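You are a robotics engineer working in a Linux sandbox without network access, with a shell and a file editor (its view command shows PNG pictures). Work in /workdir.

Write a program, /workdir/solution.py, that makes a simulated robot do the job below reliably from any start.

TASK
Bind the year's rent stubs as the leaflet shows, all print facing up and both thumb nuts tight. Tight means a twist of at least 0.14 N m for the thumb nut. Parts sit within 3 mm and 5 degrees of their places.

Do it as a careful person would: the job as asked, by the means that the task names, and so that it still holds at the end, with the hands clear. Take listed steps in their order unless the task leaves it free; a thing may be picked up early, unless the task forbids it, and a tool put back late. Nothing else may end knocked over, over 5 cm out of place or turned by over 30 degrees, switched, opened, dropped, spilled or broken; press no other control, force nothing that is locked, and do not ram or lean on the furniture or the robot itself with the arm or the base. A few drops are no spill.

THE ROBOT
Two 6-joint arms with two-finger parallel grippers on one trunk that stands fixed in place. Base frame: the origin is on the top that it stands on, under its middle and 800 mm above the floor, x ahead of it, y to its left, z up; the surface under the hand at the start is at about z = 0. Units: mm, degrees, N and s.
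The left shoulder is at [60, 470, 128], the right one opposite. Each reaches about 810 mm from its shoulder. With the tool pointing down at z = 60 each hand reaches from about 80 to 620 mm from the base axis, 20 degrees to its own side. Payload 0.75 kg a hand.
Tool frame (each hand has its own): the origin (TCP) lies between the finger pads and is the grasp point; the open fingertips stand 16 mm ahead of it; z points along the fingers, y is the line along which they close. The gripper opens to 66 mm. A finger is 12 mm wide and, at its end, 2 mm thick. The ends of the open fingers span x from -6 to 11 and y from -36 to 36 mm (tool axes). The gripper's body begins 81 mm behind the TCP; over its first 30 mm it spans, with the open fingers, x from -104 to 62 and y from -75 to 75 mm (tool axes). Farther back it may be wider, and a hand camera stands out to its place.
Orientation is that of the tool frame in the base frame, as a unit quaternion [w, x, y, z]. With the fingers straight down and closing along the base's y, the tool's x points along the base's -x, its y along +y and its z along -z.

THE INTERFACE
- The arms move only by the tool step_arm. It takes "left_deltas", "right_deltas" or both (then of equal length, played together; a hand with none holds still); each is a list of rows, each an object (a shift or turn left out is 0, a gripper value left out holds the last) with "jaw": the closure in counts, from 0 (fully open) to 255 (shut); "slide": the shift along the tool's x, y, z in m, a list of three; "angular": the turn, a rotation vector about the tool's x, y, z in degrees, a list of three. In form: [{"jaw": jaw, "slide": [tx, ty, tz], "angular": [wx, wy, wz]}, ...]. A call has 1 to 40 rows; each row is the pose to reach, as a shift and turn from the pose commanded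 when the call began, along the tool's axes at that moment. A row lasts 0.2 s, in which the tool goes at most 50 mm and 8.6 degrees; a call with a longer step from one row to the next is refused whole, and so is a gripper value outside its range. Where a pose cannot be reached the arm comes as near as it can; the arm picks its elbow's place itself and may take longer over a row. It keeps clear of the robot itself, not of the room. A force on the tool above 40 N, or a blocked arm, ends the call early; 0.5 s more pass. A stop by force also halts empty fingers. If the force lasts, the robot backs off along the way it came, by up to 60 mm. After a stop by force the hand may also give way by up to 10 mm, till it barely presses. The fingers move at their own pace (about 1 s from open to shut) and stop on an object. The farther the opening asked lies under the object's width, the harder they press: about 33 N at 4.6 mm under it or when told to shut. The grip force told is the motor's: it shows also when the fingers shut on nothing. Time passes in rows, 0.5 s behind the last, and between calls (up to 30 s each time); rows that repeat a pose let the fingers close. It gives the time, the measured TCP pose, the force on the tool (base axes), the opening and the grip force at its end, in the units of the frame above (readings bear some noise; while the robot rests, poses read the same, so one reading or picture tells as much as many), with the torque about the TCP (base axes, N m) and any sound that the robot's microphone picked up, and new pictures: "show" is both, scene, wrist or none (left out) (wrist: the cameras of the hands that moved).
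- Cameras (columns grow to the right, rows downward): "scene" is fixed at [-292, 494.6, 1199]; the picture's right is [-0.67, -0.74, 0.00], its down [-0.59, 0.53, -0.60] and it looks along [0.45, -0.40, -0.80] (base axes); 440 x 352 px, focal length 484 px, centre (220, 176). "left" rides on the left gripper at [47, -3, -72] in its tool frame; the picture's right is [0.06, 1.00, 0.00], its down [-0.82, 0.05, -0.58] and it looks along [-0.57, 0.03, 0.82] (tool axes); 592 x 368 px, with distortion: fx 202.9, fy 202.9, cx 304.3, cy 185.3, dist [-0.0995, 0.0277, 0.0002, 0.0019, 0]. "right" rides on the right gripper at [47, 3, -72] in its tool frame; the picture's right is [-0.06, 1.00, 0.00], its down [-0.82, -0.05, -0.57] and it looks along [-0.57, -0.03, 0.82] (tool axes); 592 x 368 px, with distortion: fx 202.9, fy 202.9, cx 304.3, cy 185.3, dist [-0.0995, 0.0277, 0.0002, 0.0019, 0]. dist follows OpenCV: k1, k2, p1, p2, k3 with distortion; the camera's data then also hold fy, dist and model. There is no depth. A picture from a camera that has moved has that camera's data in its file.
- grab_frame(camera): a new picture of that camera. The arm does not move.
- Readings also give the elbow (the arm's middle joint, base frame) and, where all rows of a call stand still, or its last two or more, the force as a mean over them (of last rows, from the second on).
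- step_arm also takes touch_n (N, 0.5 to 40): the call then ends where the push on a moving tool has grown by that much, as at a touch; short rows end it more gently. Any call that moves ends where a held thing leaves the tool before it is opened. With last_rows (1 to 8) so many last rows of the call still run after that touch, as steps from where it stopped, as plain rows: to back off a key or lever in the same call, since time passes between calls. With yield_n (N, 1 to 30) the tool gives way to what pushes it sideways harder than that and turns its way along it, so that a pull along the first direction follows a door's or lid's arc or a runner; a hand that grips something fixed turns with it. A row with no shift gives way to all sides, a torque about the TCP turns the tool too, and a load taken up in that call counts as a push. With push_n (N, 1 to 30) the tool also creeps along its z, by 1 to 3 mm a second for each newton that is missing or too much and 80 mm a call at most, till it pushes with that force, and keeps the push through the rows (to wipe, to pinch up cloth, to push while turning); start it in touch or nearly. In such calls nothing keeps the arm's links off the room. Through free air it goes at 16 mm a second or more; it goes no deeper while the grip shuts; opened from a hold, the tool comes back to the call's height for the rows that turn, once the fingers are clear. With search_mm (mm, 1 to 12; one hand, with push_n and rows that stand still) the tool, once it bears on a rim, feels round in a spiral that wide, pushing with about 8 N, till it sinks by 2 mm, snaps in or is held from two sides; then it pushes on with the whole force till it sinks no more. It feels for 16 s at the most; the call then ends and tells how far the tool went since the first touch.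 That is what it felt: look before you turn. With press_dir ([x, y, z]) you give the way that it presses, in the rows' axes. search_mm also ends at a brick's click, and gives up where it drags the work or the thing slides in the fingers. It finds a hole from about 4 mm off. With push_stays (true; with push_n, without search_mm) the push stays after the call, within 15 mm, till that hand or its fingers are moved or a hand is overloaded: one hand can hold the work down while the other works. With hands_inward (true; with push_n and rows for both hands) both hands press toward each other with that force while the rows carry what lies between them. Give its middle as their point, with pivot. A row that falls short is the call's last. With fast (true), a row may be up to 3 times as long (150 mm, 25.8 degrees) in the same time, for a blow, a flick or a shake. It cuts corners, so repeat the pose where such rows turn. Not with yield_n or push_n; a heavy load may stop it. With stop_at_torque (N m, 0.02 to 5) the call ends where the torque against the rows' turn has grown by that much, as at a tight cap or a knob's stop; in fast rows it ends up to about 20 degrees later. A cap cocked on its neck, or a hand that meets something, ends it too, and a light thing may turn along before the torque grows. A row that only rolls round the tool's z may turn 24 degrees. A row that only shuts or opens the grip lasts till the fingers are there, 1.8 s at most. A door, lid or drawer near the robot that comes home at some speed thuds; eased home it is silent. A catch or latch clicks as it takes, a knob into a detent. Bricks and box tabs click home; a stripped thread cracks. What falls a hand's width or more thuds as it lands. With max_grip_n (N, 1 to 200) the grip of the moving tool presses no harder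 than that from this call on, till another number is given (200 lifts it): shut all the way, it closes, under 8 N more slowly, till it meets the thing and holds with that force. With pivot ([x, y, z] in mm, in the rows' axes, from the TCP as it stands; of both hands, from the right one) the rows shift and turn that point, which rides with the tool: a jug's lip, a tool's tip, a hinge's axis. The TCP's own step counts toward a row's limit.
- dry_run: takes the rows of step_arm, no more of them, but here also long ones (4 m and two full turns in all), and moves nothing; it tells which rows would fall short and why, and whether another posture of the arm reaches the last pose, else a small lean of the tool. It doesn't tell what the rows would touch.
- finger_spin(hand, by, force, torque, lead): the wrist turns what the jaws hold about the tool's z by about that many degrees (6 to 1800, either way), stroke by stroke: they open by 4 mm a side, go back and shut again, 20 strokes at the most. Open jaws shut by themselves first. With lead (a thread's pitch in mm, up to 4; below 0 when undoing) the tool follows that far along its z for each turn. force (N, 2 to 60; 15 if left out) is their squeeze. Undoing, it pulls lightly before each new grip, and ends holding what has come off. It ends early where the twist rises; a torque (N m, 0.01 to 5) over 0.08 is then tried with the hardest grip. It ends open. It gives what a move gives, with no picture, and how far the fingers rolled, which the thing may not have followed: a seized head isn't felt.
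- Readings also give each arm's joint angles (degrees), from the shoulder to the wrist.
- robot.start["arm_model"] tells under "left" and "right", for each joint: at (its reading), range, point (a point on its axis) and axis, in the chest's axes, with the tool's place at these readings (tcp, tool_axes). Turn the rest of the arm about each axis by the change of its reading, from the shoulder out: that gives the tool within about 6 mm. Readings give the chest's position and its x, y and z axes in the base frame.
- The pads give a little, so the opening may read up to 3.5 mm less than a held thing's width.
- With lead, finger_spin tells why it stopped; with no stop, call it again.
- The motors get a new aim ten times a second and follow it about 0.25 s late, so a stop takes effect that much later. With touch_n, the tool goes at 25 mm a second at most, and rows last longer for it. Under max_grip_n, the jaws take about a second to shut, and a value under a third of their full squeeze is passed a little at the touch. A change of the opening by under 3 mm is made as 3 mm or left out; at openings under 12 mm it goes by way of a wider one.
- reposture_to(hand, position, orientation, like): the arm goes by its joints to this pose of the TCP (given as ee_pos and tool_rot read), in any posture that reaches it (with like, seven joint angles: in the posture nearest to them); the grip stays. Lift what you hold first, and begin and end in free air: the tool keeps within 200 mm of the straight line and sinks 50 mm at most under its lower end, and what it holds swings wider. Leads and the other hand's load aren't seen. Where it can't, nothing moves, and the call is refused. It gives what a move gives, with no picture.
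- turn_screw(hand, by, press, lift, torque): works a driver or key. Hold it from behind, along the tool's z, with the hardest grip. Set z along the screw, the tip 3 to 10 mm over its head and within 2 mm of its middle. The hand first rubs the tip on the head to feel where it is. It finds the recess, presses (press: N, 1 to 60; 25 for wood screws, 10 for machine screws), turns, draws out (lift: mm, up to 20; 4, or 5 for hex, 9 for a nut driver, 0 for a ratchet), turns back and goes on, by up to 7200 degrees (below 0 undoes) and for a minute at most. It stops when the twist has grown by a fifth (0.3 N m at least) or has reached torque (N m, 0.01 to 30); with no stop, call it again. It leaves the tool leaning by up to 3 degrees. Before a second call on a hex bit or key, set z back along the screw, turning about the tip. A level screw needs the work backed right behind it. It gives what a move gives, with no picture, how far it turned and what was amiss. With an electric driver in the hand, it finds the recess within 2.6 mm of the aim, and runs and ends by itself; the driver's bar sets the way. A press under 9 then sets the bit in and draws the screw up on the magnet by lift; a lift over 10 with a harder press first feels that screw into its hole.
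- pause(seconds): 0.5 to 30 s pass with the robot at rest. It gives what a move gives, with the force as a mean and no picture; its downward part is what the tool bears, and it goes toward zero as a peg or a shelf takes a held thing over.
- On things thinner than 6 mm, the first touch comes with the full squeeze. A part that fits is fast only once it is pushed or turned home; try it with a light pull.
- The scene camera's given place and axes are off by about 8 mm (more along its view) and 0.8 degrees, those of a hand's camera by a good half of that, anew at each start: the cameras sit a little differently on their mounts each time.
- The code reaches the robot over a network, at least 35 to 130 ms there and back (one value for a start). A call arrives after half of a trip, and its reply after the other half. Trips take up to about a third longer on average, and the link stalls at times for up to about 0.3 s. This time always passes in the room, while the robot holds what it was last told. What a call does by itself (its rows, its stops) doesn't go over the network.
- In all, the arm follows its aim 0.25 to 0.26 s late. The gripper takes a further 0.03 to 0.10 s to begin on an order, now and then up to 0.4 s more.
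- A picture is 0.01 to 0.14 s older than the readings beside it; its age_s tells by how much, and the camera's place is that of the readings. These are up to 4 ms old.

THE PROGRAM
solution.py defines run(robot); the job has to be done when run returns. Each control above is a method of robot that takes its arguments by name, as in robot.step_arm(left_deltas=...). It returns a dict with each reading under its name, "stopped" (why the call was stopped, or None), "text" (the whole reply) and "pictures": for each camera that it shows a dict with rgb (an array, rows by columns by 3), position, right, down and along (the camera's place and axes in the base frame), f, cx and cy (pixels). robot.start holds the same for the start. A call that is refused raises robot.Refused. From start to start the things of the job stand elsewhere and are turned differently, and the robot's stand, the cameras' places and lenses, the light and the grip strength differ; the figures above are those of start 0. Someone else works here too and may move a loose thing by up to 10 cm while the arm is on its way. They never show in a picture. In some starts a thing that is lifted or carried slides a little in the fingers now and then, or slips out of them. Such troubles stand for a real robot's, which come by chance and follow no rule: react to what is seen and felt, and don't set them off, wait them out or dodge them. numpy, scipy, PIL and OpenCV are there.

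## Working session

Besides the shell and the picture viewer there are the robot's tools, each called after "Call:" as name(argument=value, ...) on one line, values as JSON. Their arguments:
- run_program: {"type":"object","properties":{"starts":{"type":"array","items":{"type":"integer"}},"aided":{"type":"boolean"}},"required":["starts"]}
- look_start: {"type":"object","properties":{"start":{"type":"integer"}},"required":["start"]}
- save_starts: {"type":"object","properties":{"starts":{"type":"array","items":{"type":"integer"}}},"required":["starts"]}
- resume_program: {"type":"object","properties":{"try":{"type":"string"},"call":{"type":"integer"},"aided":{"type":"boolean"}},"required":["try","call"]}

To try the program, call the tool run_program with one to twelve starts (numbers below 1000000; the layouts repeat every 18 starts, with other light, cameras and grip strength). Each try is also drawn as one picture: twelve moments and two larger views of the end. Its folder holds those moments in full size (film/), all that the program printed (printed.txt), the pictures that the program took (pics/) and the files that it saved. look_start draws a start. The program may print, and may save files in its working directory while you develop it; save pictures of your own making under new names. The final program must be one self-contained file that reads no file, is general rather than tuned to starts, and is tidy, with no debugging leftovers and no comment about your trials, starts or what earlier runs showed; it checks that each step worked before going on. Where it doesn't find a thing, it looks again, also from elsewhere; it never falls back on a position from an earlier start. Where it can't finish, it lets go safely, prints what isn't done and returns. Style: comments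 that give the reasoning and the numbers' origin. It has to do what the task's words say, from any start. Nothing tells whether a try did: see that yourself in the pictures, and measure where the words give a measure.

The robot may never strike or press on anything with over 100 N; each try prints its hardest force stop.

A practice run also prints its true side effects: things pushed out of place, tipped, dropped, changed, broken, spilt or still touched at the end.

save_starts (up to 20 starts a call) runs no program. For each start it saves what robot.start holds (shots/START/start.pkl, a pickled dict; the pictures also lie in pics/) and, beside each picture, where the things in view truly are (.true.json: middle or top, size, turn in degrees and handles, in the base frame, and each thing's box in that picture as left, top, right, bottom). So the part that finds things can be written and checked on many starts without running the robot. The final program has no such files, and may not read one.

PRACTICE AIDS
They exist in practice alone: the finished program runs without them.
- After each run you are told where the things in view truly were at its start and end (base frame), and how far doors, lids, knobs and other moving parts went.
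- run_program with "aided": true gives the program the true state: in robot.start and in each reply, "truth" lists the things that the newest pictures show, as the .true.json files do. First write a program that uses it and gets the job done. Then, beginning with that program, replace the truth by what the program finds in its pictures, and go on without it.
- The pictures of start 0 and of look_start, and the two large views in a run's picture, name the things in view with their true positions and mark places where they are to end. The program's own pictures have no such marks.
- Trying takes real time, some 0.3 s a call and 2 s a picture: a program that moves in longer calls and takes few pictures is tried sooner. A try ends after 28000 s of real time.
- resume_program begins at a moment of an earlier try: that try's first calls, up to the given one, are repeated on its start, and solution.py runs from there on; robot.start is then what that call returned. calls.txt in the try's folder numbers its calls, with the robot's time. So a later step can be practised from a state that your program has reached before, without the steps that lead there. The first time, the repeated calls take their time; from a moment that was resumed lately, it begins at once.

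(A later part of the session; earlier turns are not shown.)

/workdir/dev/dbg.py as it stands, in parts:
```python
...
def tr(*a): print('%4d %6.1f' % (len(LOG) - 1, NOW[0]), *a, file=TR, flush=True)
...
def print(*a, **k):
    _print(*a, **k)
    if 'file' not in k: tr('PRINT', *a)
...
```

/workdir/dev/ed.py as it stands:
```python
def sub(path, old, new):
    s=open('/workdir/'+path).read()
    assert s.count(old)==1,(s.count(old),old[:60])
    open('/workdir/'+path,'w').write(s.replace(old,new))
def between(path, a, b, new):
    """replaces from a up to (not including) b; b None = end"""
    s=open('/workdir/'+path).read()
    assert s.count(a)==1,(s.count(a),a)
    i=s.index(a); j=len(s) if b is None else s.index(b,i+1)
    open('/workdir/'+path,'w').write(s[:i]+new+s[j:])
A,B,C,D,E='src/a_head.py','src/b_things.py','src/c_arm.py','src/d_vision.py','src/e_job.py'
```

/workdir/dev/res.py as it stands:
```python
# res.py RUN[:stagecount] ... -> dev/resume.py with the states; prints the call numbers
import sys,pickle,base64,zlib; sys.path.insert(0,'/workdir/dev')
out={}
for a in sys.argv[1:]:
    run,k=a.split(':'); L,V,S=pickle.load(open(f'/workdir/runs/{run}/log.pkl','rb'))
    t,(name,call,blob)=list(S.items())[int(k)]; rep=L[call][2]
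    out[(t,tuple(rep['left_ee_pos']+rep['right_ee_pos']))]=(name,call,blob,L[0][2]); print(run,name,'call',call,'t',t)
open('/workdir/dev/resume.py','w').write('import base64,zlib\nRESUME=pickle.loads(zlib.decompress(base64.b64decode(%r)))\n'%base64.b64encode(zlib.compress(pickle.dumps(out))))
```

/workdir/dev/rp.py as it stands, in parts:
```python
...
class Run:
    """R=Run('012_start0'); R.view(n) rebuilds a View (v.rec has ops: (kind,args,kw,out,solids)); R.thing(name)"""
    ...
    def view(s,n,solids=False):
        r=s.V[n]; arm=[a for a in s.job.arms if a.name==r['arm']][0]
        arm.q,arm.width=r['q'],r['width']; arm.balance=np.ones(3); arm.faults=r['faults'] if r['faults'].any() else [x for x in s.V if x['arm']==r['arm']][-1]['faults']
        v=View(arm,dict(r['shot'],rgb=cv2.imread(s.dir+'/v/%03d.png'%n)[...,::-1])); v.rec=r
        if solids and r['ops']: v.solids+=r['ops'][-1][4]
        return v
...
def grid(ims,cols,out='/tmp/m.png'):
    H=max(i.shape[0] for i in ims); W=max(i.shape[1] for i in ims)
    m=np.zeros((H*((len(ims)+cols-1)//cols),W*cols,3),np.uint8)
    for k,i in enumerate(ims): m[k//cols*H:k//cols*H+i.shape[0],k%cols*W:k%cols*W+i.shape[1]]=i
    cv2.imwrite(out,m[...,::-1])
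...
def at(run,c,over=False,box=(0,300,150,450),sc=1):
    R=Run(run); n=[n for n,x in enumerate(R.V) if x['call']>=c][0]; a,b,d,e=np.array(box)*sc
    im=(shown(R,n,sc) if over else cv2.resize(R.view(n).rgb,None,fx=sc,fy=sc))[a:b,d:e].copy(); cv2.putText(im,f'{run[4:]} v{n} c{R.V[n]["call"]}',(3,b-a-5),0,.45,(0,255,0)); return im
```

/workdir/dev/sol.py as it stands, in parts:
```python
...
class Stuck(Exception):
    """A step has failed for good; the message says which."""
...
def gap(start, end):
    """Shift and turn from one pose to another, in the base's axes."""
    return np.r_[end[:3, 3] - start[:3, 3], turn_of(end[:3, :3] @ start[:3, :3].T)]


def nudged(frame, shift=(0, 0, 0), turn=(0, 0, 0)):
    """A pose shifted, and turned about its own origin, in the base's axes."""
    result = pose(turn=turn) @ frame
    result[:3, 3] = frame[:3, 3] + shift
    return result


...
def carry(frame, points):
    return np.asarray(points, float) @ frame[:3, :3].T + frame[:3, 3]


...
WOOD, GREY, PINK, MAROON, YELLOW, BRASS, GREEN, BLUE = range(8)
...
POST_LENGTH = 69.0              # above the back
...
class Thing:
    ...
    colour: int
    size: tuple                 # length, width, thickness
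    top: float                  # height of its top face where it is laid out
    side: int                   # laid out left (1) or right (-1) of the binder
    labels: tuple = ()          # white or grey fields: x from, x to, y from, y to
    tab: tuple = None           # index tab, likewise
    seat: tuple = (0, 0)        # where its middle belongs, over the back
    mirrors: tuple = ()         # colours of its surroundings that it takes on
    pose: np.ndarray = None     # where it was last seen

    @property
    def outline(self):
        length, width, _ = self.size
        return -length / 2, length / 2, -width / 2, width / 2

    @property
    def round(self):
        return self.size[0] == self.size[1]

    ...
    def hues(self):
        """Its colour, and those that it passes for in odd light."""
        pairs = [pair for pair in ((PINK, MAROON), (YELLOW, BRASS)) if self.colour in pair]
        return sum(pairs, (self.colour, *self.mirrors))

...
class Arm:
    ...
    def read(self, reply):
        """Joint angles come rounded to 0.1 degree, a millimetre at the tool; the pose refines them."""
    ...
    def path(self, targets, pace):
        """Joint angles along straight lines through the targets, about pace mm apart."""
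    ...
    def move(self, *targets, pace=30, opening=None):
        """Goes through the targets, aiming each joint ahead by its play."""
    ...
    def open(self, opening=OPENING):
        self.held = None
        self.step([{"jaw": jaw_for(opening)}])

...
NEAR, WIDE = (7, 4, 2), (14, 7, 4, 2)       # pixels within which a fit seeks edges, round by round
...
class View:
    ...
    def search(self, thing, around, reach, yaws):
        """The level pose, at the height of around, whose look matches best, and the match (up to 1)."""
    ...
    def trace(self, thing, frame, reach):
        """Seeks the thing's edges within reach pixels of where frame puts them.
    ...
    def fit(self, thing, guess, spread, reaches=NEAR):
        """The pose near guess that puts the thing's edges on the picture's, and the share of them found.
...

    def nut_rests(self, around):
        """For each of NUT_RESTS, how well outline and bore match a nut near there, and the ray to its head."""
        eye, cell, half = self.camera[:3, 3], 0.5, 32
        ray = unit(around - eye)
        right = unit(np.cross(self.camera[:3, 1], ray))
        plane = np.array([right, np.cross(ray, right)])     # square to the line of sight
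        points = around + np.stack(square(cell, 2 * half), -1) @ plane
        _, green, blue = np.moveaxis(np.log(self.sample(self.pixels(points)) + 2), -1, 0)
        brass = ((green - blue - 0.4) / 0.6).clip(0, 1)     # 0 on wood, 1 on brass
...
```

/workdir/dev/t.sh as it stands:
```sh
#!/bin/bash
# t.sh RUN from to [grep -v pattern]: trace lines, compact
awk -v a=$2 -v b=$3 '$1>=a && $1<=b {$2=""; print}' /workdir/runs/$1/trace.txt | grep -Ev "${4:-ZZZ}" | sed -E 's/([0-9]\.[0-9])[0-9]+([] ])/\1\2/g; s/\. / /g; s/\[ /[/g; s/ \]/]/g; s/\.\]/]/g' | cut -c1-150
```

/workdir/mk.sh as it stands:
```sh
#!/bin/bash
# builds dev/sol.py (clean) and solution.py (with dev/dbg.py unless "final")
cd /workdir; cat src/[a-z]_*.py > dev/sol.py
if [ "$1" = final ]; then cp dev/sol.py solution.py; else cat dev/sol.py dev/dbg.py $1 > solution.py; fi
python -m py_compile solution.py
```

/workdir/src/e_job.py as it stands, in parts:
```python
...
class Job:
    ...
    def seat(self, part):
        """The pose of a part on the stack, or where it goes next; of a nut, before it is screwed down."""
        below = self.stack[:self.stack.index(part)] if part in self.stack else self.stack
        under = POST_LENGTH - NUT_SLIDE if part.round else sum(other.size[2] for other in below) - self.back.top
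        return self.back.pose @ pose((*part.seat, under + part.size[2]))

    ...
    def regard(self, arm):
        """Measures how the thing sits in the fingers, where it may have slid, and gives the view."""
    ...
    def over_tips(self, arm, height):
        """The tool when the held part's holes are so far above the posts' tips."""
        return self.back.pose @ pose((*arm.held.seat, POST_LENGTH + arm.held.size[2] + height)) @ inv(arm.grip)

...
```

```bash
cd /workdir && cat > dev/x5.py <<'E'
# ledge experiment
_oldengage = Job.engage
def _engage(job, arm):
    if not _oldengage(job, arm): return False
    rng = np.random.default_rng(1); hung = 0
    for i in range(60):
        a = rng.uniform(0, 2 * np.pi); r = rng.uniform(1, 3); off = np.array([np.cos(a), np.sin(a), 0]) * r
        arm.move(job.over_tips(arm, -5), pace=4)
        goal = nudged(job.over_tips(arm, -18), off)
        arm.move(goal, pace=6)
        lag = gap(goal, arm.tool)[2]
        if lag > 3.5 or arm.push > 5:
            v = job.regard(arm)
            tr('HUNG', i, round(np.degrees(a)), round(r, 1), 'lag %.1f' % lag, arm.push, POST_LENGTH - carry(inv(job.back.pose) @ v.tool @ arm.grip, arm.held.holes)[:, 2])
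            hung += 1
    print('hung', hung)
    raise Stuck('experiment')
Job.engage = _engage
Job.give_up = lambda job: None
E
python dev/res.py 039_start25:1 039_start25:5 039_start25:6 039_start24:10 && ./mk.sh "dev/resume.py dev/x5.py"
```

```text
039_start25 add call 69 t 132.3
039_start25 add call 167 t 275.5
039_start25 add call 190 t 310.0
039_start24 add call 306 t 511.0
```

Call:
resume_program(try="039_start25", call=69)

```text
start 25: the program ran to its end; ended at 358 s after 173 calls; force stops 0; side effects: binder stubs pink is still touched; picture: runs/040_start25/film.png
truly, at the start (base frame, mm): binder back middle [273.0, -45.0, 37.0], turned 150.0 degrees; stub block middle [388.0, 295.0, 14.0], turned -90.0 degrees; divider middle [367.0, -361.0, 16.0], turned -90.0 degrees; stub block middle [305.0, 159.0, 14.0], turned -90.0 degrees; divider middle [284.0, -225.0, 16.0], turned -90.0 degrees; stub block middle [388.0, 159.0, 14.0], turned -90.0 degrees; divider middle [367.0, -225.0, 16.0], turned -90.0 degrees; stub block middle [305.0, 295.0, 14.0], turned -90.0 degrees; divider middle [284.0, -361.0, 16.0], turned -90.0 degrees; binder cover middle [201.0, -220.0, 17.0], turned -90.0 degrees; clamp bar middle [222.0, 295.0, 17.0], turned -90.0 degrees; thumb nut middle [222.0, 195.0, 15.0], turned -90.0 degrees; thumb nut middle [222.0, 140.0, 15.0], turned -90.0 degrees; divider board middle [284.0, -290.0, 8.0], turned -90.0 degrees; postage label printer print button middle [571.0, -386.0, 97.0], slid to -0.0 (shut 0.0, open 2.0); binder leaflet middle [625.0, -16.0, 268.0], turned -93.0 degrees
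truly, at the end (base frame, mm): binder back middle [201.0, -28.0, 37.0], turned -89.0 degrees; stub block middle [201.0, -29.0, 59.0], turned -89.0 degrees; divider middle [367.0, -361.0, 16.0], turned -90.0 degrees; stub block middle [305.0, 159.0, 14.0], turned -90.0 degrees; divider middle [284.0, -225.0, 16.0], turned -90.0 degrees; stub block middle [388.0, 159.0, 14.0], turned -90.0 degrees; divider middle [367.0, -225.0, 16.0], turned -90.0 degrees; stub block middle [305.0, 295.0, 14.0], turned -90.0 degrees; divider middle [284.0, -361.0, 16.0], turned -90.0 degrees; binder cover middle [201.0, -220.0, 17.0], turned -90.0 degrees; clamp bar middle [222.0, 295.0, 17.0], turned -90.0 degrees; thumb nut middle [222.0, 195.0, 15.0], turned -90.0 degrees; thumb nut middle [222.0, 140.0, 15.0], turned -90.0 degrees; divider board middle [284.0, -290.0, 8.0], turned -90.0 degrees; stub board middle [305.0, 225.0, 8.0], turned -90.0 degrees; receipt pad middle [254.0, -588.0, 3.0], turned -87.0 degrees
truly, parts that move: postage label printer print button slides from 0 (shut) to 2 (open) mm: -0 at the start, -0 to -0 on the way, -0 at the end; punch waste drawer slides from 0 (shut) to 120 (open) mm: 0 at the start, 0 to 0 on the way, 0 at the end
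hung 25
Stopped: experiment. Not done: pink stub block, pink divider, yellow stub block, yellow divider, green stub block, green divider, blue stub block, blue divider, cover, clamp bar, right thumb nut, left thumb nut, tightening the thumb nuts.
cpu 5
```

```bash
cd /workdir && grep HUNG runs/040_start25/trace.txt | cut -c13-; dev/t.sh 040_start25 22 50 "fit|HUNG"
```

```text
HUNG 0 184 2.9 lag 7.2 12.8 [10.69 10.48]
HUNG 1 52 2.9 lag 7.5 11.6 [10.6  10.42]
HUNG 3 298 1.8 lag 7.6 12.4 [10.45 10.27]
HUNG 5 271 2.1 lag 7.5 8.9 [10.39 10.23]
HUNG 6 119 2.6 lag 7.3 13.1 [10.52 10.42]
HUNG 10 270 1.6 lag 7.3 10.5 [10.6 10.5]
HUNG 12 346 2.4 lag 7.5 14.0 [10.45 10.33]
HUNG 14 58 2.9 lag 7.6 13.8 [10.48 10.28]
HUNG 16 224 2.6 lag 7.5 10.1 [10.4  10.26]
HUNG 18 14 2.1 lag 7.5 13.6 [10.46 10.32]
HUNG 21 213 1.5 lag 7.4 8.7 [10.72 10.47]
HUNG 22 302 2.0 lag 7.7 11.4 [10.35 10.12]
HUNG 24 53 2.6 lag 7.4 13.2 [10.62 10.52]
HUNG 28 308 2.7 lag 7.4 12.1 [10.7  10.45]
HUNG 29 316 1.9 lag 7.3 10.5 [10.66 10.45]
HUNG 31 232 2.4 lag 7.3 6.5 [10.7  10.45]
HUNG 34 290 2.9 lag 7.4 5.2 [10.49 10.3 ]
HUNG 35 54 2.0 lag 7.4 13.2 [10.57 10.39]
HUNG 38 242 2.8 lag 7.4 9.1 [10.61 10.45]
HUNG 39 298 2.8 lag 7.7 5.6 [10.32 10.11]
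HUNG 44 135 1.6 lag 7.6 11.6 [10.44 10.18]
HUNG 51 312 2.3 lag 5.8 7.1 [13.69 10.12]
HUNG 52 292 1.7 lag 7.5 10.0 [10.55 10.36]
HUNG 54 359 1.5 lag 5.6 6.5 [10.33 14.37]
HUNG 55 92 1.1 lag 7.7 13.4 [10.2  10.01]
22  move l [204 -28 99] err [1.2 -1.1 -0.1 -0.1 -0.1 0.0] F [0.2, -2.2, 2.5] w 51.1
23  move l [204 -28 98] err [0.6 -1.0 0.4 -0.0 0.0 0.1] F [1.7, -6.8, 0.0] w 51.1
24  move l [204 -28 98] err [-0.0 -1.2 -0.1 -0.0 0.0 0.0] F [2.0, -11.3, 0.2] w 51.1
25  move l [204 -28 98] err [-0.6 0.3 -2.8 0.2 0.1 -0.1] F [2.9, -14.2, -0.9] w 51.1
26  move l [204 -28 98] err [0.6 -2.3 3.0 -0.3 -0.1 -0.0] F [2.3, -4.9, -2.3] w 51.1
27  move l [204 -28 90] err [-0.2 -0.0 -0.9 -0.1 -0.0 0.1] F [0.1, -0.9, 2.5] w 51.1
28  SUNK pink stub block 4.7
29  move l [204 -29 89] err [-0.4 0.3 -2.0 0.2 0.0 -0.0] F [-3.0, 11.4, -1.7] w 51.1
30  move l [201 -29 76] err [2.8 -0.3 7.2 -0.7 -0.3 0.0] F [1.3, -5.1, 12.8] w 51.1
32  move l [204 -28 89] err [0.9 1.2 0.3 -0.1 -0.1 -0.0] F [0.7, -3.0, -3.9] w 51.1
33  move l [206 -26 76] err [-0.4 -0.3 7.4 -0.5 -0.0 -0.1] F [0.0, -5.5, 11.6] w 51.1
35  move l [204 -28 89] err [0.5 1.5 -0.3 0.3 0.1 -0.2] F [-0.3, 10.1, -1.9] w 51.1
36  move l [203 -27 76] err [0.3 0.5 0.3 -0.0 -0.0 -0.1] F [0.8, -0.8, 2.2] w 51.1
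37  move l [204 -28 89] err [0.0 1.4 -1.7 0.2 0.0 0.1] F [-1.3, 5.4, -3.6] w 51.1
38  move l [205 -30 76] err [-0.4 0.9 7.5 -0.1 -0.0 0.1] F [-0.2, -1.8, 12.4] w 51.1
40  move l [204 -28 89] err [0.5 1.0 1.7 -0.1 -0.1 0.0] F [0.6, -4.2, -3.3] w 51.1
41  move l [203 -29 76] err [0.9 1.4 0.4 -0.2 -0.0 0.1] F [1.8, -1.6, 1.8] w 51.1
42  move l [204 -28 89] err [-0.0 1.6 -1.6 0.0 0.0 0.0] F [-0.6, -0.7, -4.1] w 51.1
43  move l [204 -30 76] err [0.5 0.9 7.5 -0.5 -0.2 0.1] F [0.6, 1.0, 8.9] w 51.1
45  move l [204 -28 89] err [0.0 1.0 0.1 0.0 0.0 0.1] F [-2.1, -0.3, -4.5] w 51.1
46  move l [203 -26 76] err [0.9 -0.6 7.3 -0.3 -0.4 -0.0] F [1.8, -5.4, 13.1] w 51.1
48  move l [204 -28 89] err [0.3 1.4 -1.2 0.0 -0.0 -0.0] F [-3.9, 11.2, -2.3] w 51.1
49  move l [203 -26 76] err [0.2 0.8 0.0 -0.1 -0 0.0] F [0.9, -1.5, 2.9] w 51.1
50  move l [204 -28 89] err [-0.0 1.9 -3.9 0.2 -0.0 -0.0] F [-1.4, 10.0, -1.8] w 51.1
```

```bash
cd /workdir; cat > dev/cf.py <<'E'
import sys,glob; sys.path.insert(0,'/workdir/dev')
from rp import *
for d in sorted(sum((glob.glob('/workdir/runs/%s*/log.pkl'%a) for a in sys.argv[1:]),[])):
    R=Run(d.split('/')[3]); out=[]
    for n,x in enumerate(R.V):
        if not x['by'].startswith(('confirm','in_place')): continue
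        job=R.job; k=x['stack']; job.stack=([job.back]+job.parts)[:k]; part=job.stack[-1]
        if part.round: continue
        job.back.pose=x['back']; v=R.view(n); seat=job.seat(part); look=job.bound_bar if part is job.bar else part
        f,s=v.fit(look,seat,(3,3,4,1,4,2),WIDE)
        h=carry(inv(seat)@f,part.holes)[:,2]+part.size[2]
        out.append('%.1f/%.1f:%d'%(*h,min(9,s*10)))
    print(R.name[:3],R.name[9:].rjust(3),' '.join(o.rjust(11) for o in out),flush=True)
E
./mk.sh; python dev/cf.py 037 039
```

```text
037  18 29.5/19.8:5 27.7/30.9:9   0.4/1.0:9   0.3/0.1:9   0.0/0.2:9   0.9/0.6:9  -0.0/0.0:9   2.0/1.2:9   1.2/1.8:9   4.1/3.4:8
037  22 32.2/18.0:3
037  26 29.1/13.0:4 24.4/29.8:7 28.7/23.1:7
037  28 32.3/14.0:3 26.7/29.8:8 -1.7/-1.1:8   1.4/1.0:9 -2.1/-1.5:9  0.5/-0.2:9 -1.2/-0.4:8  1.0/-0.2:9   1.1/0.8:9 -1.7/-1.2:9
037  30 29.1/14.3:3 24.5/28.8:9   1.2/1.3:8   1.8/0.4:9  -1.2/0.3:9   0.5/0.2:9  -0.4/0.6:8   0.7/0.1:9   8.0/2.6:9  1.2/-0.0:9
037  33 31.6/17.1:3 25.4/31.0:9   0.1/0.6:9   0.6/0.3:9  -0.3/0.6:9   0.4/0.0:9  -0.1/0.6:9   0.6/0.4:9   1.5/1.9:8  -0.1/1.3:9
037  34 27.8/12.9:3 15.6/30.1:5   0.5/0.6:8   0.6/0.3:9  -0.0/0.4:9   1.9/1.8:9   0.1/0.5:9  0.2/-0.2:9   1.1/1.4:9   0.8/0.7:9
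037  35 25.9/11.7:3 26.2/30.5:8   0.8/0.9:9   0.9/3.0:9   0.3/0.8:9   0.5/0.6:9   0.5/0.9:9   0.3/0.1:9   1.2/3.9:7   0.5/1.5:8
039 101 31.3/15.7:3 15.3/29.5:5  -0.3/0.5:9   1.3/1.3:9   0.3/0.7:9   1.0/0.7:9  -0.2/0.3:9   1.5/1.0:9   1.5/3.0:8   1.1/1.4:9
039 112 32.7/17.5:2 24.7/25.6:6   1.5/1.6:9   0.9/2.4:9   1.1/1.0:9   0.4/0.4:9 -0.7/-0.9:0  12.7/5.9:1 19.7/10.9:8   0.8/0.9:9   1.2/2.0:9   0.8/1.2:9
039  19 32.6/17.4:2 23.9/28.2:8   0.1/0.5:8   0.6/1.2:9  -0.3/0.6:9   0.4/0.1:9   0.2/0.6:8   0.2/0.0:9   0.9/1.6:8  -0.0/0.7:9
039  20 27.1/11.5:3 26.2/31.0:8   0.9/1.1:8   0.7/0.7:9   0.3/0.9:9   0.8/0.0:9   0.4/0.9:8   1.1/1.5:9   1.2/4.5:7  -0.2/1.0:9
039  21 31.5/13.9:3 27.9/30.9:9 24.8/18.9:7  0.1/-0.5:9  -0.0/0.6:9  0.3/-0.1:9   0.2/0.7:9   0.7/1.2:9   0.8/0.8:9   1.2/1.1:9
039  23 33.6/19.5:4 29.1/31.4:9  -0.1/0.7:8   1.2/0.3:9  -0.4/0.9:9  0.2/-0.2:9  -0.2/0.6:9  0.6/-0.4:9   1.4/1.4:9   0.8/0.8:9
039  24 29.6/15.1:3 24.5/30.4:9   0.2/0.6:9   0.8/1.8:9   0.2/0.8:9   0.6/1.4:9   0.1/0.7:9   0.8/0.1:9   3.6/9.6:8  -0.7/0.6:9
039  25 32.9/16.9:3 24.2/31.0:8  -0.0/0.6:8   0.7/0.8:9 35.9/27.1:6
```

```bash
cd /workdir && sed -i 's/f,s=v.fit(look,seat,(3,3,4,1,4,2),WIDE)/f,s=v.fit(look,seat,(3,3,4,1,4,2),(7,5,4,2))/' dev/cf.py; python dev/cf.py 037 039;  sed -i 's/(3,3,4,1,4,2),(7,5,4,2))/(3,3,3,0.5,2,2),NEAR)/' dev/cf.py; python dev/cf.py 037 039
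```

```text
037  18 10.0/15.2:5 27.7/30.9:9   0.4/1.0:9   0.3/0.1:9   0.0/0.2:9   0.9/0.6:9  -0.0/0.0:9   2.0/1.2:9   1.2/1.8:9   4.1/3.4:8
037  22 -4.6/-0.3:4
037  26  -0.1/5.5:4 24.8/32.0:6 28.8/22.9:7
037  28  -2.7/3.0:4 26.5/29.8:8 -1.7/-1.0:8   1.4/1.0:9 -2.2/-1.5:9  0.5/-0.2:9 -1.2/-0.4:8  1.0/-0.2:9   1.1/0.8:9 -1.6/-1.2:9
037  30  11.2/8.1:4 24.3/28.6:8   1.3/1.3:8   1.8/0.4:9  -1.2/0.3:9   0.5/0.2:9  -0.3/0.6:8   0.7/0.1:9   8.0/2.6:9  1.2/-0.0:9
037  33  -2.1/9.0:3 25.4/30.6:9   0.1/0.6:9   0.6/0.3:9  -0.3/0.6:9   0.4/0.0:9  -0.1/0.6:9   0.6/0.4:9   1.6/1.9:8  -0.2/1.3:9
037  34  -2.0/7.2:4 15.5/29.9:4   0.5/0.6:8   0.6/0.3:9   0.0/0.4:9   1.9/1.8:9   0.1/0.5:9  0.2/-0.2:9   1.2/1.4:9   0.8/0.5:9
037  35   0.2/7.3:3 26.5/30.6:8   0.8/0.9:9   0.9/3.0:9   0.3/0.8:9   0.5/0.5:9   0.5/0.9:9   0.3/0.1:9   1.2/3.8:7   0.5/1.5:8
039 101   2.2/9.5:4 15.3/29.6:5  -0.3/0.5:9   1.3/1.3:9   0.3/0.7:9   1.0/0.7:9  -0.2/0.3:9   1.5/1.0:9   1.5/3.2:8   1.1/1.4:9
039 112  24.7/7.5:3 24.8/25.7:6   1.5/1.6:9   0.9/2.4:9   1.1/1.0:9   0.4/0.4:9   0.0/0.0:0  11.0/6.0:1 19.8/10.9:8   0.8/0.9:9   1.2/2.0:9   0.8/1.2:9
039  19  -3.9/0.1:4 23.8/28.1:8   0.1/0.5:8   0.6/1.2:9  -0.3/0.6:9   0.4/0.1:9   0.2/0.6:8   0.2/0.0:9   0.9/1.5:8  -0.0/0.7:9
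039  20   2.1/5.9:3 26.4/31.2:8   0.9/1.1:8   0.7/0.7:9   0.3/0.9:9   0.8/0.0:9   0.4/0.9:8   1.1/1.5:9   1.2/5.0:7  -0.2/1.0:9
039  21  -1.4/5.5:3 27.9/30.8:9 24.7/18.7:7  0.1/-0.5:9  -0.0/0.6:9  0.3/-0.1:9   0.2/0.7:9   0.7/1.2:9   0.8/0.8:9   1.2/1.1:9
039  23 -1.2/11.2:3 29.2/31.5:9  -0.1/0.7:8   1.2/0.3:9  -0.4/0.9:9  0.2/-0.2:9  -0.2/0.6:9  0.6/-0.4:9   1.4/1.4:9   0.8/0.8:9
039  24  -0.6/0.4:4 24.5/30.5:9   0.2/0.6:9   0.8/1.9:9   0.2/0.8:9   0.6/1.4:9   0.1/0.7:9   0.8/0.1:9   3.6/9.6:8  -0.7/0.6:9
039  25  -2.5/8.7:3 24.1/31.1:8  -0.0/0.6:8   0.7/0.8:9 35.7/25.8:6
037  18  9.5/14.0:6 26.7/30.0:7   0.2/0.8:9   0.3/0.1:9  -0.2/0.1:9   1.0/0.7:9 -0.2/-0.1:9   2.0/1.2:9   1.3/1.9:9   3.7/3.3:8
037  22 -3.7/-0.6:3
037  26   0.5/4.2:4 24.0/28.6:7 27.8/21.9:7
037  28  -1.4/1.1:3 25.4/28.9:7 -1.6/-1.0:8   1.3/0.9:9 -2.2/-1.5:9  0.5/-0.2:9 -1.2/-0.5:8  0.9/-0.3:9   1.0/0.7:9 -1.4/-1.2:9
037  30   9.0/7.4:3 24.2/27.8:8   1.2/1.2:8   1.8/0.4:9  -1.3/0.2:9   0.5/0.2:9  -0.4/0.6:8  0.6/-0.0:9   8.0/2.6:9   0.8/0.0:9
037  33  -1.9/0.5:4 25.2/29.3:9   0.0/0.5:9   0.6/0.3:9  -0.4/0.5:9   0.4/0.0:9   0.0/0.7:9   0.5/0.3:9   1.4/1.6:8   0.1/1.3:9
037  34   0.1/6.3:3 14.7/26.6:4   0.5/0.6:8   0.5/0.2:9  -0.1/0.4:9   1.8/1.8:9  -0.0/0.4:9  0.1/-0.3:9   0.9/1.0:8   0.7/0.6:9
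037  35   1.1/7.0:4   3.4/2.1:4   0.6/0.8:9   0.9/2.8:9   0.1/0.6:9   0.4/0.5:9   0.2/0.7:9   0.2/0.0:9   1.1/3.4:7   0.6/1.4:8
039 101   2.9/8.4:4 12.4/10.1:4  -0.4/0.4:9   1.4/1.4:9   0.2/0.6:9   1.0/0.6:9  -0.2/0.3:9   1.4/0.9:9   1.4/2.9:8   1.1/1.4:9
039 112   5.4/6.0:3 24.3/25.2:6   1.4/1.6:9   0.8/2.2:9   1.3/1.2:9   0.4/0.3:9   0.0/0.0:0   0.7/1.6:0 19.0/10.8:8   0.7/0.8:9   1.1/1.9:9   0.8/1.2:9
039  19  -3.1/0.0:4 23.7/26.5:8  -0.2/0.3:8   0.6/1.2:9  -0.5/0.4:9   0.4/0.2:9  -0.0/0.5:8  0.2/-0.0:9   0.8/1.3:8   0.1/0.7:9
039  20   1.3/5.8:4 25.7/29.8:7   0.7/1.0:8   0.7/0.7:9   0.1/0.7:9   0.8/0.1:9   0.3/0.9:8   1.0/1.3:9   1.3/4.5:7   0.0/0.9:9
039  21  -1.0/1.5:4 27.2/29.9:8 21.5/16.5:5 -0.0/-0.6:9  -0.1/0.5:9  0.3/-0.0:9   0.1/0.6:9   0.7/1.2:9   0.8/0.7:9   1.1/1.1:9
039  23  -2.9/0.9:3 23.0/18.8:5  -0.3/0.5:8   1.1/0.2:9  -0.6/0.7:9  0.2/-0.2:9  -0.3/0.5:9  0.6/-0.4:9   1.3/1.2:9   0.7/0.8:9
039  24  -0.5/0.5:3 24.5/29.5:8  -0.1/0.5:9   0.8/1.8:9  -0.0/0.7:9   0.6/1.4:9  -0.1/0.5:9   0.8/0.1:9   3.2/8.9:8  -0.5/0.5:9
039  25  -2.4/0.4:3 23.9/29.6:7  -0.1/0.5:8   0.7/0.7:9 34.7/24.9:5
```

```bash
cd /workdir && dev/t.sh 039_start112 240 249 "CHOICE|fit"; dev/t.sh 039_start21 130 138 "CHOICE|fit";  dev/t.sh 039_start112 249 318 "CHOICE|fit|move|search"; python - <<'E'
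import sys; sys.path.insert(0,'dev')
from rp import *
grid([at('039_start112',248),at('039_start21',137),at('039_start25',189),at('039_start19',93)],4)
E
```

```text
240  move l [206 20 89] err [-0.3 -0.5 0.2 -0.0 0.1 -0.2] F [-0.1, -1.0, 2.1] w 51.2
241  SUNK blue stub block 3.7
242  move l [206 20 85] err [0.2 -0.2 -0.5 -0.0 -0.1 -0.1] F [0.3, -1.6, 2.6] w 51.2
243  SUNK blue stub block 8.4
244  move l [206 20 64] err [0.3 -0.7 13.6 -0.7 -0.3 -0.1] F [-2.6, 3.0, 17.7] w 51.4
246  move l [206 18 120] err [0.6 -0.7 -4.1 0.4 0.1 -0.0] F [0.3, 0.3, -4.1] w 60.4
247  move l [220 22 115] err [0.8 -1.2 -3.1 0.1 -0.1 -0.1] F [1.2, -5.0, 2.1] w 66.0
248  INPLACE blue stub block 1
249  move l [220 300 180] err [-0.5 0.5 1.4 -0.2 -0.1 0.0] F [2.7, -5.4, 3.2] w 66.0
249  == add ['blue divider']
249  == take ['right', 'blue divider']
130  SUNK yellow stub block 2.8
131  move l [204 32 86] err [1.0 -0.3 0.2 -0.0 -0.1 -0.1] F [0.4, 0.1, 2.6] w 51.1
132  SUNK yellow stub block 7.7
133  move l [204 32 39] err [0.8 -2.6 8.0 -0.6 -0.2 0.0] F [-0.4, 2.5, 11.8] w 50.2
135  move l [205 29 120] err [0.3 -1.1 -2.4 0.1 0.0 -0.2] F [-0.1, -0.7, -4.1] w 60.2
136  move l [219 35 115] err [2.1 -0.6 0.6 -0.0 -0.0 -0.1] F [0.3, -0.4, 2.5] w 65.9
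137  INPLACE yellow stub block 1
138  move l [220 300 180] err [1.0 -0.9 1.5 -0.2 -0.1 0.0] F [2.5, -4.1, 1.5] w 65.9
138  == add ['yellow divider']
138  == take ['right', 'yellow divider']
249  == add ['blue divider']
249  == take ['right', 'blue divider']
253  SPOT v72 blue divider True [318.8 -279.3 16.5] yaw -80 tilt [0 -0] share 1.00
257  shut 51.4 9.9
259  == thread ['right', 'blue divider', <itertools.cycle object at 0x7fe91d6880c0>]
260  TEXT step_arm stopped in row 11 (right hand): the held thing left the tool; the commanded pose is now the measured one
261  == find ['right', 'blue divider']
265  == take ['right', 'blue divider']
267  SPOT v75 blue divider True [245.0 -166.8 19.1] yaw -54 tilt [-0 -0] share 0.94
267  == shift ['right', 'blue divider']
271  shut 51.3 9.8
275  SPOT v76 blue divider True [274.4 -208.0 18.4] yaw -54 tilt [-0 -0] share 1.00
279  shut 51.4 9.2
281  == thread ['right', 'blue divider', <itertools.cycle object at 0x7fe91d6880c0>]
283  v78 posts None [0.3 0.7]
283  == find ['right', 'blue stub block']
287  v80 posts None [0.3 0.7]
287  == find ['right', 'blue stub block']
291  v82 posts [6.2 -2.6 0.6] [0.3 0.7]
294  SUNK blue divider -0.2
297  v84 posts [1.5 -1.0 0.5] [0.4 0.7]
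301  SUNK blue divider -0.4
304  v86 posts [-0.1 -2.0 0.4] [0.4 0.7]
310  SUNK blue divider 3.3
312  SUNK blue divider 8.6
317  INPLACE blue divider 1
318  == add ['cover']
318  == take ['right', 'cover']
```

View /tmp/m.png

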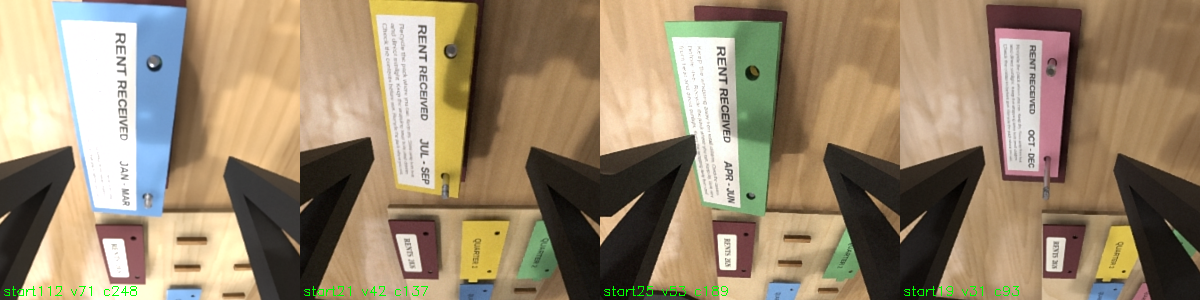

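```bash
cd /workdir && cat > dev/lag.py <<'E'
import sys,re,glob
for f in sorted(sum((glob.glob('/workdir/runs/%s*/trace.txt'%a) for a in sys.argv[1:]),[])):
    out=[]; nxt=None
    for l in open(f):
        if 'SUNK' in l and 'nut' not in l and float(l.split()[-1])>=4: nxt=l.split()[3][:2]+l.split()[-2][:2]
        elif nxt and ' move ' in l:
            e=[float(x) for x in re.search(r'err \[(.*?)\]',l).group(1).split()]; F=eval(re.search(r'F (\[.*?\])',l).group(1))
            out.append('%s %.0f/%.0f'%(nxt,e[2],F[2]) if e[2]>2.5 or F[2]>4.5 else '.'); nxt=None
    print(f.split('/')[3],' '.join(out))
E
python dev/lag.py 028 031 037 039; dev/t.sh 039_start21 133 133; python - <<'E'
import pickle,numpy as np
np.set_printoptions(precision=2,suppress=True)
L,V,S=pickle.load(open('/workdir/runs/039_start21/log.pkl','rb'))
for c in (131,133):
  for r in L[c][1]['left_deltas']: print(c,np.array(r['slide'])*1000,np.array(r['angular']))
E
```

```text
028_start1 . . yebl 3/5 . grbl 3/5
028_start13 . . . . . . . . . .
028_start14 . . . . . . . . . .
028_start2 . . . . .
028_start4 . . . . . . . bldi 3/8 . .
028_start9 . . . . .
031_start1 . pidi 2/5 . . . . . . . clba 1/6
031_start2 . . . . . . blbl 2/5 . .
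031_start3 . . . . . . blbl 15/18 . . .
031_start5 . . . yedi -0/5 grbl 2/5 . . . . . .
031_start6 . . . . . . . bldi 3/5 . . .
031_start9 . . . . . . . . . .
037_start18 pibl 8/13 . yebl 3/3 . . . . . . .
037_start22 .
037_start26 . .
037_start28 . . . . . . . blbl 16/17 . coco 3/0 .
037_start30 . . . . . . blbl 18/18 . coco 2/6 .
037_start33 . . . . . . blbl 13/17 . . .
037_start34 . . . . . . . . . .
037_start35 . . . . . . . . . .
039_start101 . . . . . . . . . .
039_start112 . . . grbl 1/5 . blbl 14/18 bldi 2/8 . .
039_start19 . . . . grbl 4/6 . . . . .
039_start20 . . . . . . . . . .
039_start21 . . yebl 8/12 . . . . . . .
039_start23 . . . . . . blbl 16/19 . . .
039_start24 . . . . . . . . coco 2/5 .
039_start25 pibl 3/6 . . . grbl 28/25
133  move l [204 32 39] err [0.8 -2.6 8.0 -0.6 -0.2 0.0] F [-0.4, 2.5, 11.8] w 50.2
131 [-1.01 -1.87  0.64] [-0.29 -0.06  0.32]
131 [-0.72 -2.05  2.37] [-0.36 -0.02  0.63]
131 [-0.55 -2.16  3.4 ] [-0.41 -0.    0.69]
131 [-0.46 -2.21  3.92] [-0.43  0.01  0.72]
131 [-0.43 -2.23  4.09] [-0.44  0.01  0.73]
133 [0.21 3.08 5.6 ] [-0.1  -0.08 -0.61]
133 [ 0.41  2.96 11.49] [-0.09 -0.07 -0.64]
133 [ 0.1   0.48 17.39] [-0.07 -0.06 -0.37]
133 [ 0.25  0.19 23.28] [-0.02 -0.07 -0.42]
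133 [ 0.44  0.08 29.16] [-0.01 -0.06 -0.45]
133 [ 0.64 -0.04 35.05] [ 0.   -0.05 -0.48]
133 [ 0.83 -0.16 40.94] [ 0.01 -0.04 -0.51]
133 [ 0.95 -0.23 44.47] [ 0.01 -0.03 -0.52]
133 [ 1.   -0.26 46.24] [ 0.02 -0.03 -0.53]
133 [ 1.02 -0.27 46.83] [ 0.02 -0.03 -0.53]
```

```bash
cd /workdir && grep -n "hues\|mirrors" src/*.py; python - <<'E'
import re
s=open('/workdir/dev/cf.py').read()
s=s.replace("from rp import *","from rp import *\nThing.hues=property(lambda t:(t.colour,*t.mirrors)+((BRASS,) if t.colour==YELLOW else (PINK,) if t.colour==MAROON else ()))")
open('/workdir/dev/cf2.py','w').write(s)
E
python dev/cf2.py 031 037 039
```

```text
src/b_things.py:30:    mirrors: tuple = ()         # colours of its surroundings that it takes on
src/b_things.py:48:    def hues(self):
src/b_things.py:51:        return sum(pairs, (self.colour, *self.mirrors))
src/b_things.py:97:            normals = CIRCLE[CIRCLE @ eye < self.size[0]]       # a nut's side mirrors other colours
src/d_vision.py:127:        inside = np.isin(classify(profile, self.light), thing.hues)
src/d_vision.py:203:        coloured, shows = thing.colours_at(x, y) == thing.colour, np.isin(colours, thing.hues)
src/d_vision.py:206:    def share(self, hues, frame, x, y, length, width):
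src/d_vision.py:209:        return np.isin(colours, hues).sum() / max(len(colours), 1)
src/d_vision.py:225:        overhang = max(self.share((part.colour, *part.mirrors), seat, x, -part.size[1] / 2 - 8, 12, 4)
src/e_job.py:34:        self.bound_bar = replace(self.bar, mirrors=(WOOD,))     # on the cover no true wood is beside it
src/e_job.py:184:                view.solids += [part.solid(self.seat(part), 2) for part in self.stack if part.hues == thing.hues]
031   1  1.7/-0.4:9   2.8/2.3:5   0.0/0.0:0   2.1/1.6:5   0.0/0.0:0   2.2/1.7:5   0.0/0.0:0   2.4/1.8:5 -0.2/-0.5:0   1.9/0.5:6   0.7/1.7:7
031   2   2.5/0.3:9   2.3/1.8:5   0.0/0.0:0   2.3/2.7:5   0.0/0.0:0   1.9/1.4:5   0.2/0.4:9   0.4/0.4:9   0.0/0.0:0   1.8/1.5:5   0.0/0.0:0   2.5/0.8:6  -0.5/0.0:8
031   3  2.6/-0.1:9   2.2/2.5:5   0.0/0.0:0   2.8/4.6:5   0.0/0.0:0   2.4/2.0:5   0.0/0.0:0   3.1/2.1:5   0.0/0.0:0 -1.2/-0.0:8   0.1/0.1:7
031   5   2.1/0.2:9   2.6/2.7:5   0.0/0.0:0   2.1/1.3:5   0.0/0.0:0   2.4/1.8:5   0.0/0.0:0   2.6/2.2:5   0.0/0.0:0 -0.6/-0.6:2   0.9/1.3:3  0.3/-0.7:7   0.8/0.8:7
031   6  2.6/-1.1:8   3.2/4.2:5   0.0/0.0:0   3.2/2.2:5   0.0/0.0:0   2.7/4.5:5   0.0/0.0:0   3.2/3.1:5   0.0/0.0:0   0.3/0.1:3   1.6/1.4:3   0.5/0.0:2  12.1/7.8:2   1.5/0.8:6
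031   9  2.2/-1.9:8   2.1/2.0:5   0.0/0.0:0   2.2/2.1:5   0.0/0.0:0   2.4/2.5:5   0.0/0.0:0   2.6/2.8:5   0.0/0.0:0 -3.2/-0.6:6 -0.7/-0.0:7
037  18 13.2/14.4:7   1.6/1.7:9   0.2/0.8:9   0.3/0.1:9  -0.2/0.1:9   1.0/0.7:9 -0.2/-0.1:9   2.0/1.2:9   1.3/1.9:9   3.7/3.3:8
037  22 -2.4/-0.4:9
037  26  -0.3/0.7:9 -0.1/-0.8:9 -0.7/-0.8:9
037  28 -3.0/-1.4:9   1.7/0.1:9 -1.6/-1.0:8   1.3/0.9:9 -2.2/-1.5:9  0.5/-0.2:9 -1.2/-0.5:8  0.9/-0.3:9   1.0/0.7:9 -1.4/-1.2:9
037  30 -2.8/-0.2:9   0.4/0.6:9   1.2/1.2:8   1.8/0.4:9  -1.3/0.2:9   0.5/0.2:9  -0.4/0.6:8  0.6/-0.0:9   8.0/2.6:9   0.8/0.0:9
037  33  -1.2/0.4:9   1.1/0.7:9   0.0/0.5:9   0.6/0.3:9  -0.4/0.5:9   0.4/0.0:9   0.0/0.7:9   0.5/0.3:9   1.4/1.6:8   0.1/1.3:9
037  34  -1.1/0.1:9   0.6/0.6:9   0.5/0.6:8   0.5/0.2:9  -0.1/0.4:9   1.8/1.8:9  -0.0/0.4:9  0.1/-0.3:9   0.9/1.0:8   0.7/0.6:9
037  35  -0.1/0.5:9   0.5/0.4:9   0.6/0.8:9   0.9/2.8:9   0.1/0.6:9   0.4/0.5:9   0.2/0.7:9   0.2/0.0:9   1.1/3.4:7   0.6/1.4:8
039 101   0.2/0.7:9   0.4/0.6:9  -0.4/0.4:9   1.4/1.4:9   0.2/0.6:9   1.0/0.6:9  -0.2/0.3:9   1.4/0.9:9   1.4/2.9:8   1.1/1.4:9
039 112   1.1/1.5:8   7.7/7.7:7   1.4/1.6:9   0.8/2.2:9   1.3/1.2:9   0.4/0.3:9   0.0/0.0:0   0.7/1.6:0 19.0/10.8:8   0.7/0.8:9   1.1/1.9:9   0.8/1.2:9
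039  19  -1.8/0.1:9   0.5/0.6:9  -0.2/0.3:8   0.6/1.2:9  -0.5/0.4:9   0.4/0.2:9  -0.0/0.5:8  0.2/-0.0:9   0.8/1.3:8   0.1/0.7:9
039  20   0.1/0.7:9   1.1/0.1:9   0.7/1.0:8   0.7/0.7:9   0.1/0.7:9   0.8/0.1:9   0.3/0.9:8   1.0/1.3:9   1.3/4.5:7   0.0/0.9:9
039  21  -0.5/0.6:9   0.8/0.5:9 21.5/16.5:5 -0.0/-0.6:9  -0.1/0.5:9  0.3/-0.0:9   0.1/0.6:9   0.7/1.2:9   0.8/0.7:9   1.1/1.1:9
039  23  -2.0/0.4:8   0.3/0.4:9  -0.3/0.5:8   1.1/0.2:9  -0.6/0.7:9  0.2/-0.2:9  -0.3/0.5:9  0.6/-0.4:9   1.3/1.2:9   0.7/0.8:9
039  24  -0.7/0.2:9   0.6/0.7:9  -0.1/0.5:9   0.8/1.8:9  -0.0/0.7:9   0.6/1.4:9  -0.1/0.5:9   0.8/0.1:9   3.2/8.9:8  -0.5/0.5:9
039  25  -1.9/0.2:9   1.0/0.6:9  -0.1/0.5:8   0.7/0.7:9 34.7/24.9:5
```

```bash
cd /workdir && python - <<'E'
import sys; sys.path.insert(0,'dev')
from ed import *
sub(B,'''    pose: np.ndarray = None     # where it was last seen
''','''    strict: bool = False        # whether a colour like its own counts as another
    pose: np.ndarray = None     # where it was last seen
''')
sub(B,'''if self.colour in pair]''','''if self.colour in pair and not self.strict]''')
sub(D,'''    def nut_rests(self, around):''','''    def lies_flat(self, part, seat):
        """Whether a part has come all the way down the posts: any higher, it would look larger."""
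        frame, share = self.fit(replace(part, strict=True), seat, (3, 3, 3, 0.5, 2, 2))
        return share > 0.6 and (carry(frame, part.holes) - carry(seat, part.holes))[:, 2].max() < 3.5

    def nut_rests(self, around):''')
s=open('/workdir/dev/cf.py').read().replace("v.fit(look,","v.fit(replace(look,strict=True),")
open('/workdir/dev/cf.py','w').write(s)
E
./mk.sh; python dev/cf.py 037 039
```

```text
037  18 13.2/14.4:7   1.6/1.7:9   0.0/0.7:9   0.3/0.2:9  -0.2/0.1:9   1.0/0.7:9 -0.2/-0.1:9   2.0/1.2:9   1.3/1.9:9   3.7/3.3:8
037  22 -2.4/-0.4:9
037  26  -0.3/0.7:9 -0.1/-0.8:9 -0.7/-0.8:9
037  28 -3.0/-1.4:9   1.7/0.1:9 -1.7/-1.1:8   1.3/0.7:9 -2.2/-1.5:9  0.5/-0.2:9 -1.2/-0.5:8  0.9/-0.3:9   1.0/0.6:9 -1.4/-1.2:9
037  30 -2.8/-0.2:9   0.4/0.6:9   0.3/1.1:8   1.7/0.4:9  -1.3/0.2:9   0.5/0.2:9  -0.4/0.6:8  0.6/-0.0:9   7.9/2.5:9   0.8/0.0:9
037  33  -1.2/0.4:9   1.1/0.7:9  -0.3/0.4:9   0.6/0.3:9  -0.4/0.5:9   0.4/0.0:9   0.0/0.7:9   0.5/0.3:9   1.3/1.7:8   0.1/1.3:9
037  34  -1.1/0.1:9   0.6/0.6:9   0.3/0.5:8   0.5/0.1:9  -0.1/0.4:9   1.8/1.8:9  -0.0/0.4:9  0.1/-0.3:9   0.8/0.9:9   0.7/0.6:9
037  35  -0.1/0.5:9   0.5/0.4:9   0.2/0.8:9   0.7/1.8:9   0.1/0.6:9   0.4/0.5:9   0.2/0.7:9   0.2/0.0:9   1.0/2.7:7   0.6/1.4:8
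039 101   0.2/0.7:9   0.4/0.6:9  -0.2/0.4:9   1.4/1.3:9   0.2/0.6:9   1.0/0.6:9  -0.2/0.3:9   1.4/0.9:9   1.3/2.8:8   1.1/1.4:9
039 112   1.1/1.5:8   7.7/7.7:7   1.1/1.5:9   0.8/2.0:9   1.3/1.2:9   0.4/0.3:9   0.0/0.0:0   0.7/1.6:0 19.0/10.8:8   0.7/0.8:9   1.0/1.0:9   0.8/1.2:9
039  19  -1.8/0.1:9   0.5/0.6:9   0.3/0.4:8   0.6/0.9:9  -0.5/0.4:9   0.4/0.2:9  -0.0/0.5:8  0.2/-0.0:9   0.8/1.4:9   0.1/0.7:9
039  20   0.1/0.7:9   1.1/0.1:9   0.3/0.9:8   0.7/0.6:9   0.1/0.7:9   0.8/0.1:9   0.3/0.9:8   1.0/1.3:9   1.2/4.2:7   0.0/0.9:9
039  21  -0.5/0.6:9   0.8/0.5:9 20.7/16.1:5 -0.0/-0.5:9  -0.1/0.5:9  0.3/-0.0:9   0.1/0.6:9   0.7/1.2:9   0.7/0.7:9   1.1/1.1:9
039  23  -2.0/0.4:8   0.3/0.4:9  -0.5/0.5:8  1.1/-0.0:9  -0.6/0.7:9  0.2/-0.2:9  -0.3/0.5:9  0.6/-0.4:9   1.1/1.1:9   0.7/0.8:9
039  24  -0.7/0.2:9   0.6/0.7:9  -0.3/0.4:9   0.7/1.4:9  -0.0/0.7:9   0.6/1.4:9  -0.1/0.5:9   0.8/0.1:9   3.2/8.9:9  -0.5/0.5:9
039  25  -1.9/0.2:9   1.0/0.6:9  -0.3/0.4:9   0.6/0.4:9 34.7/24.9:5
```

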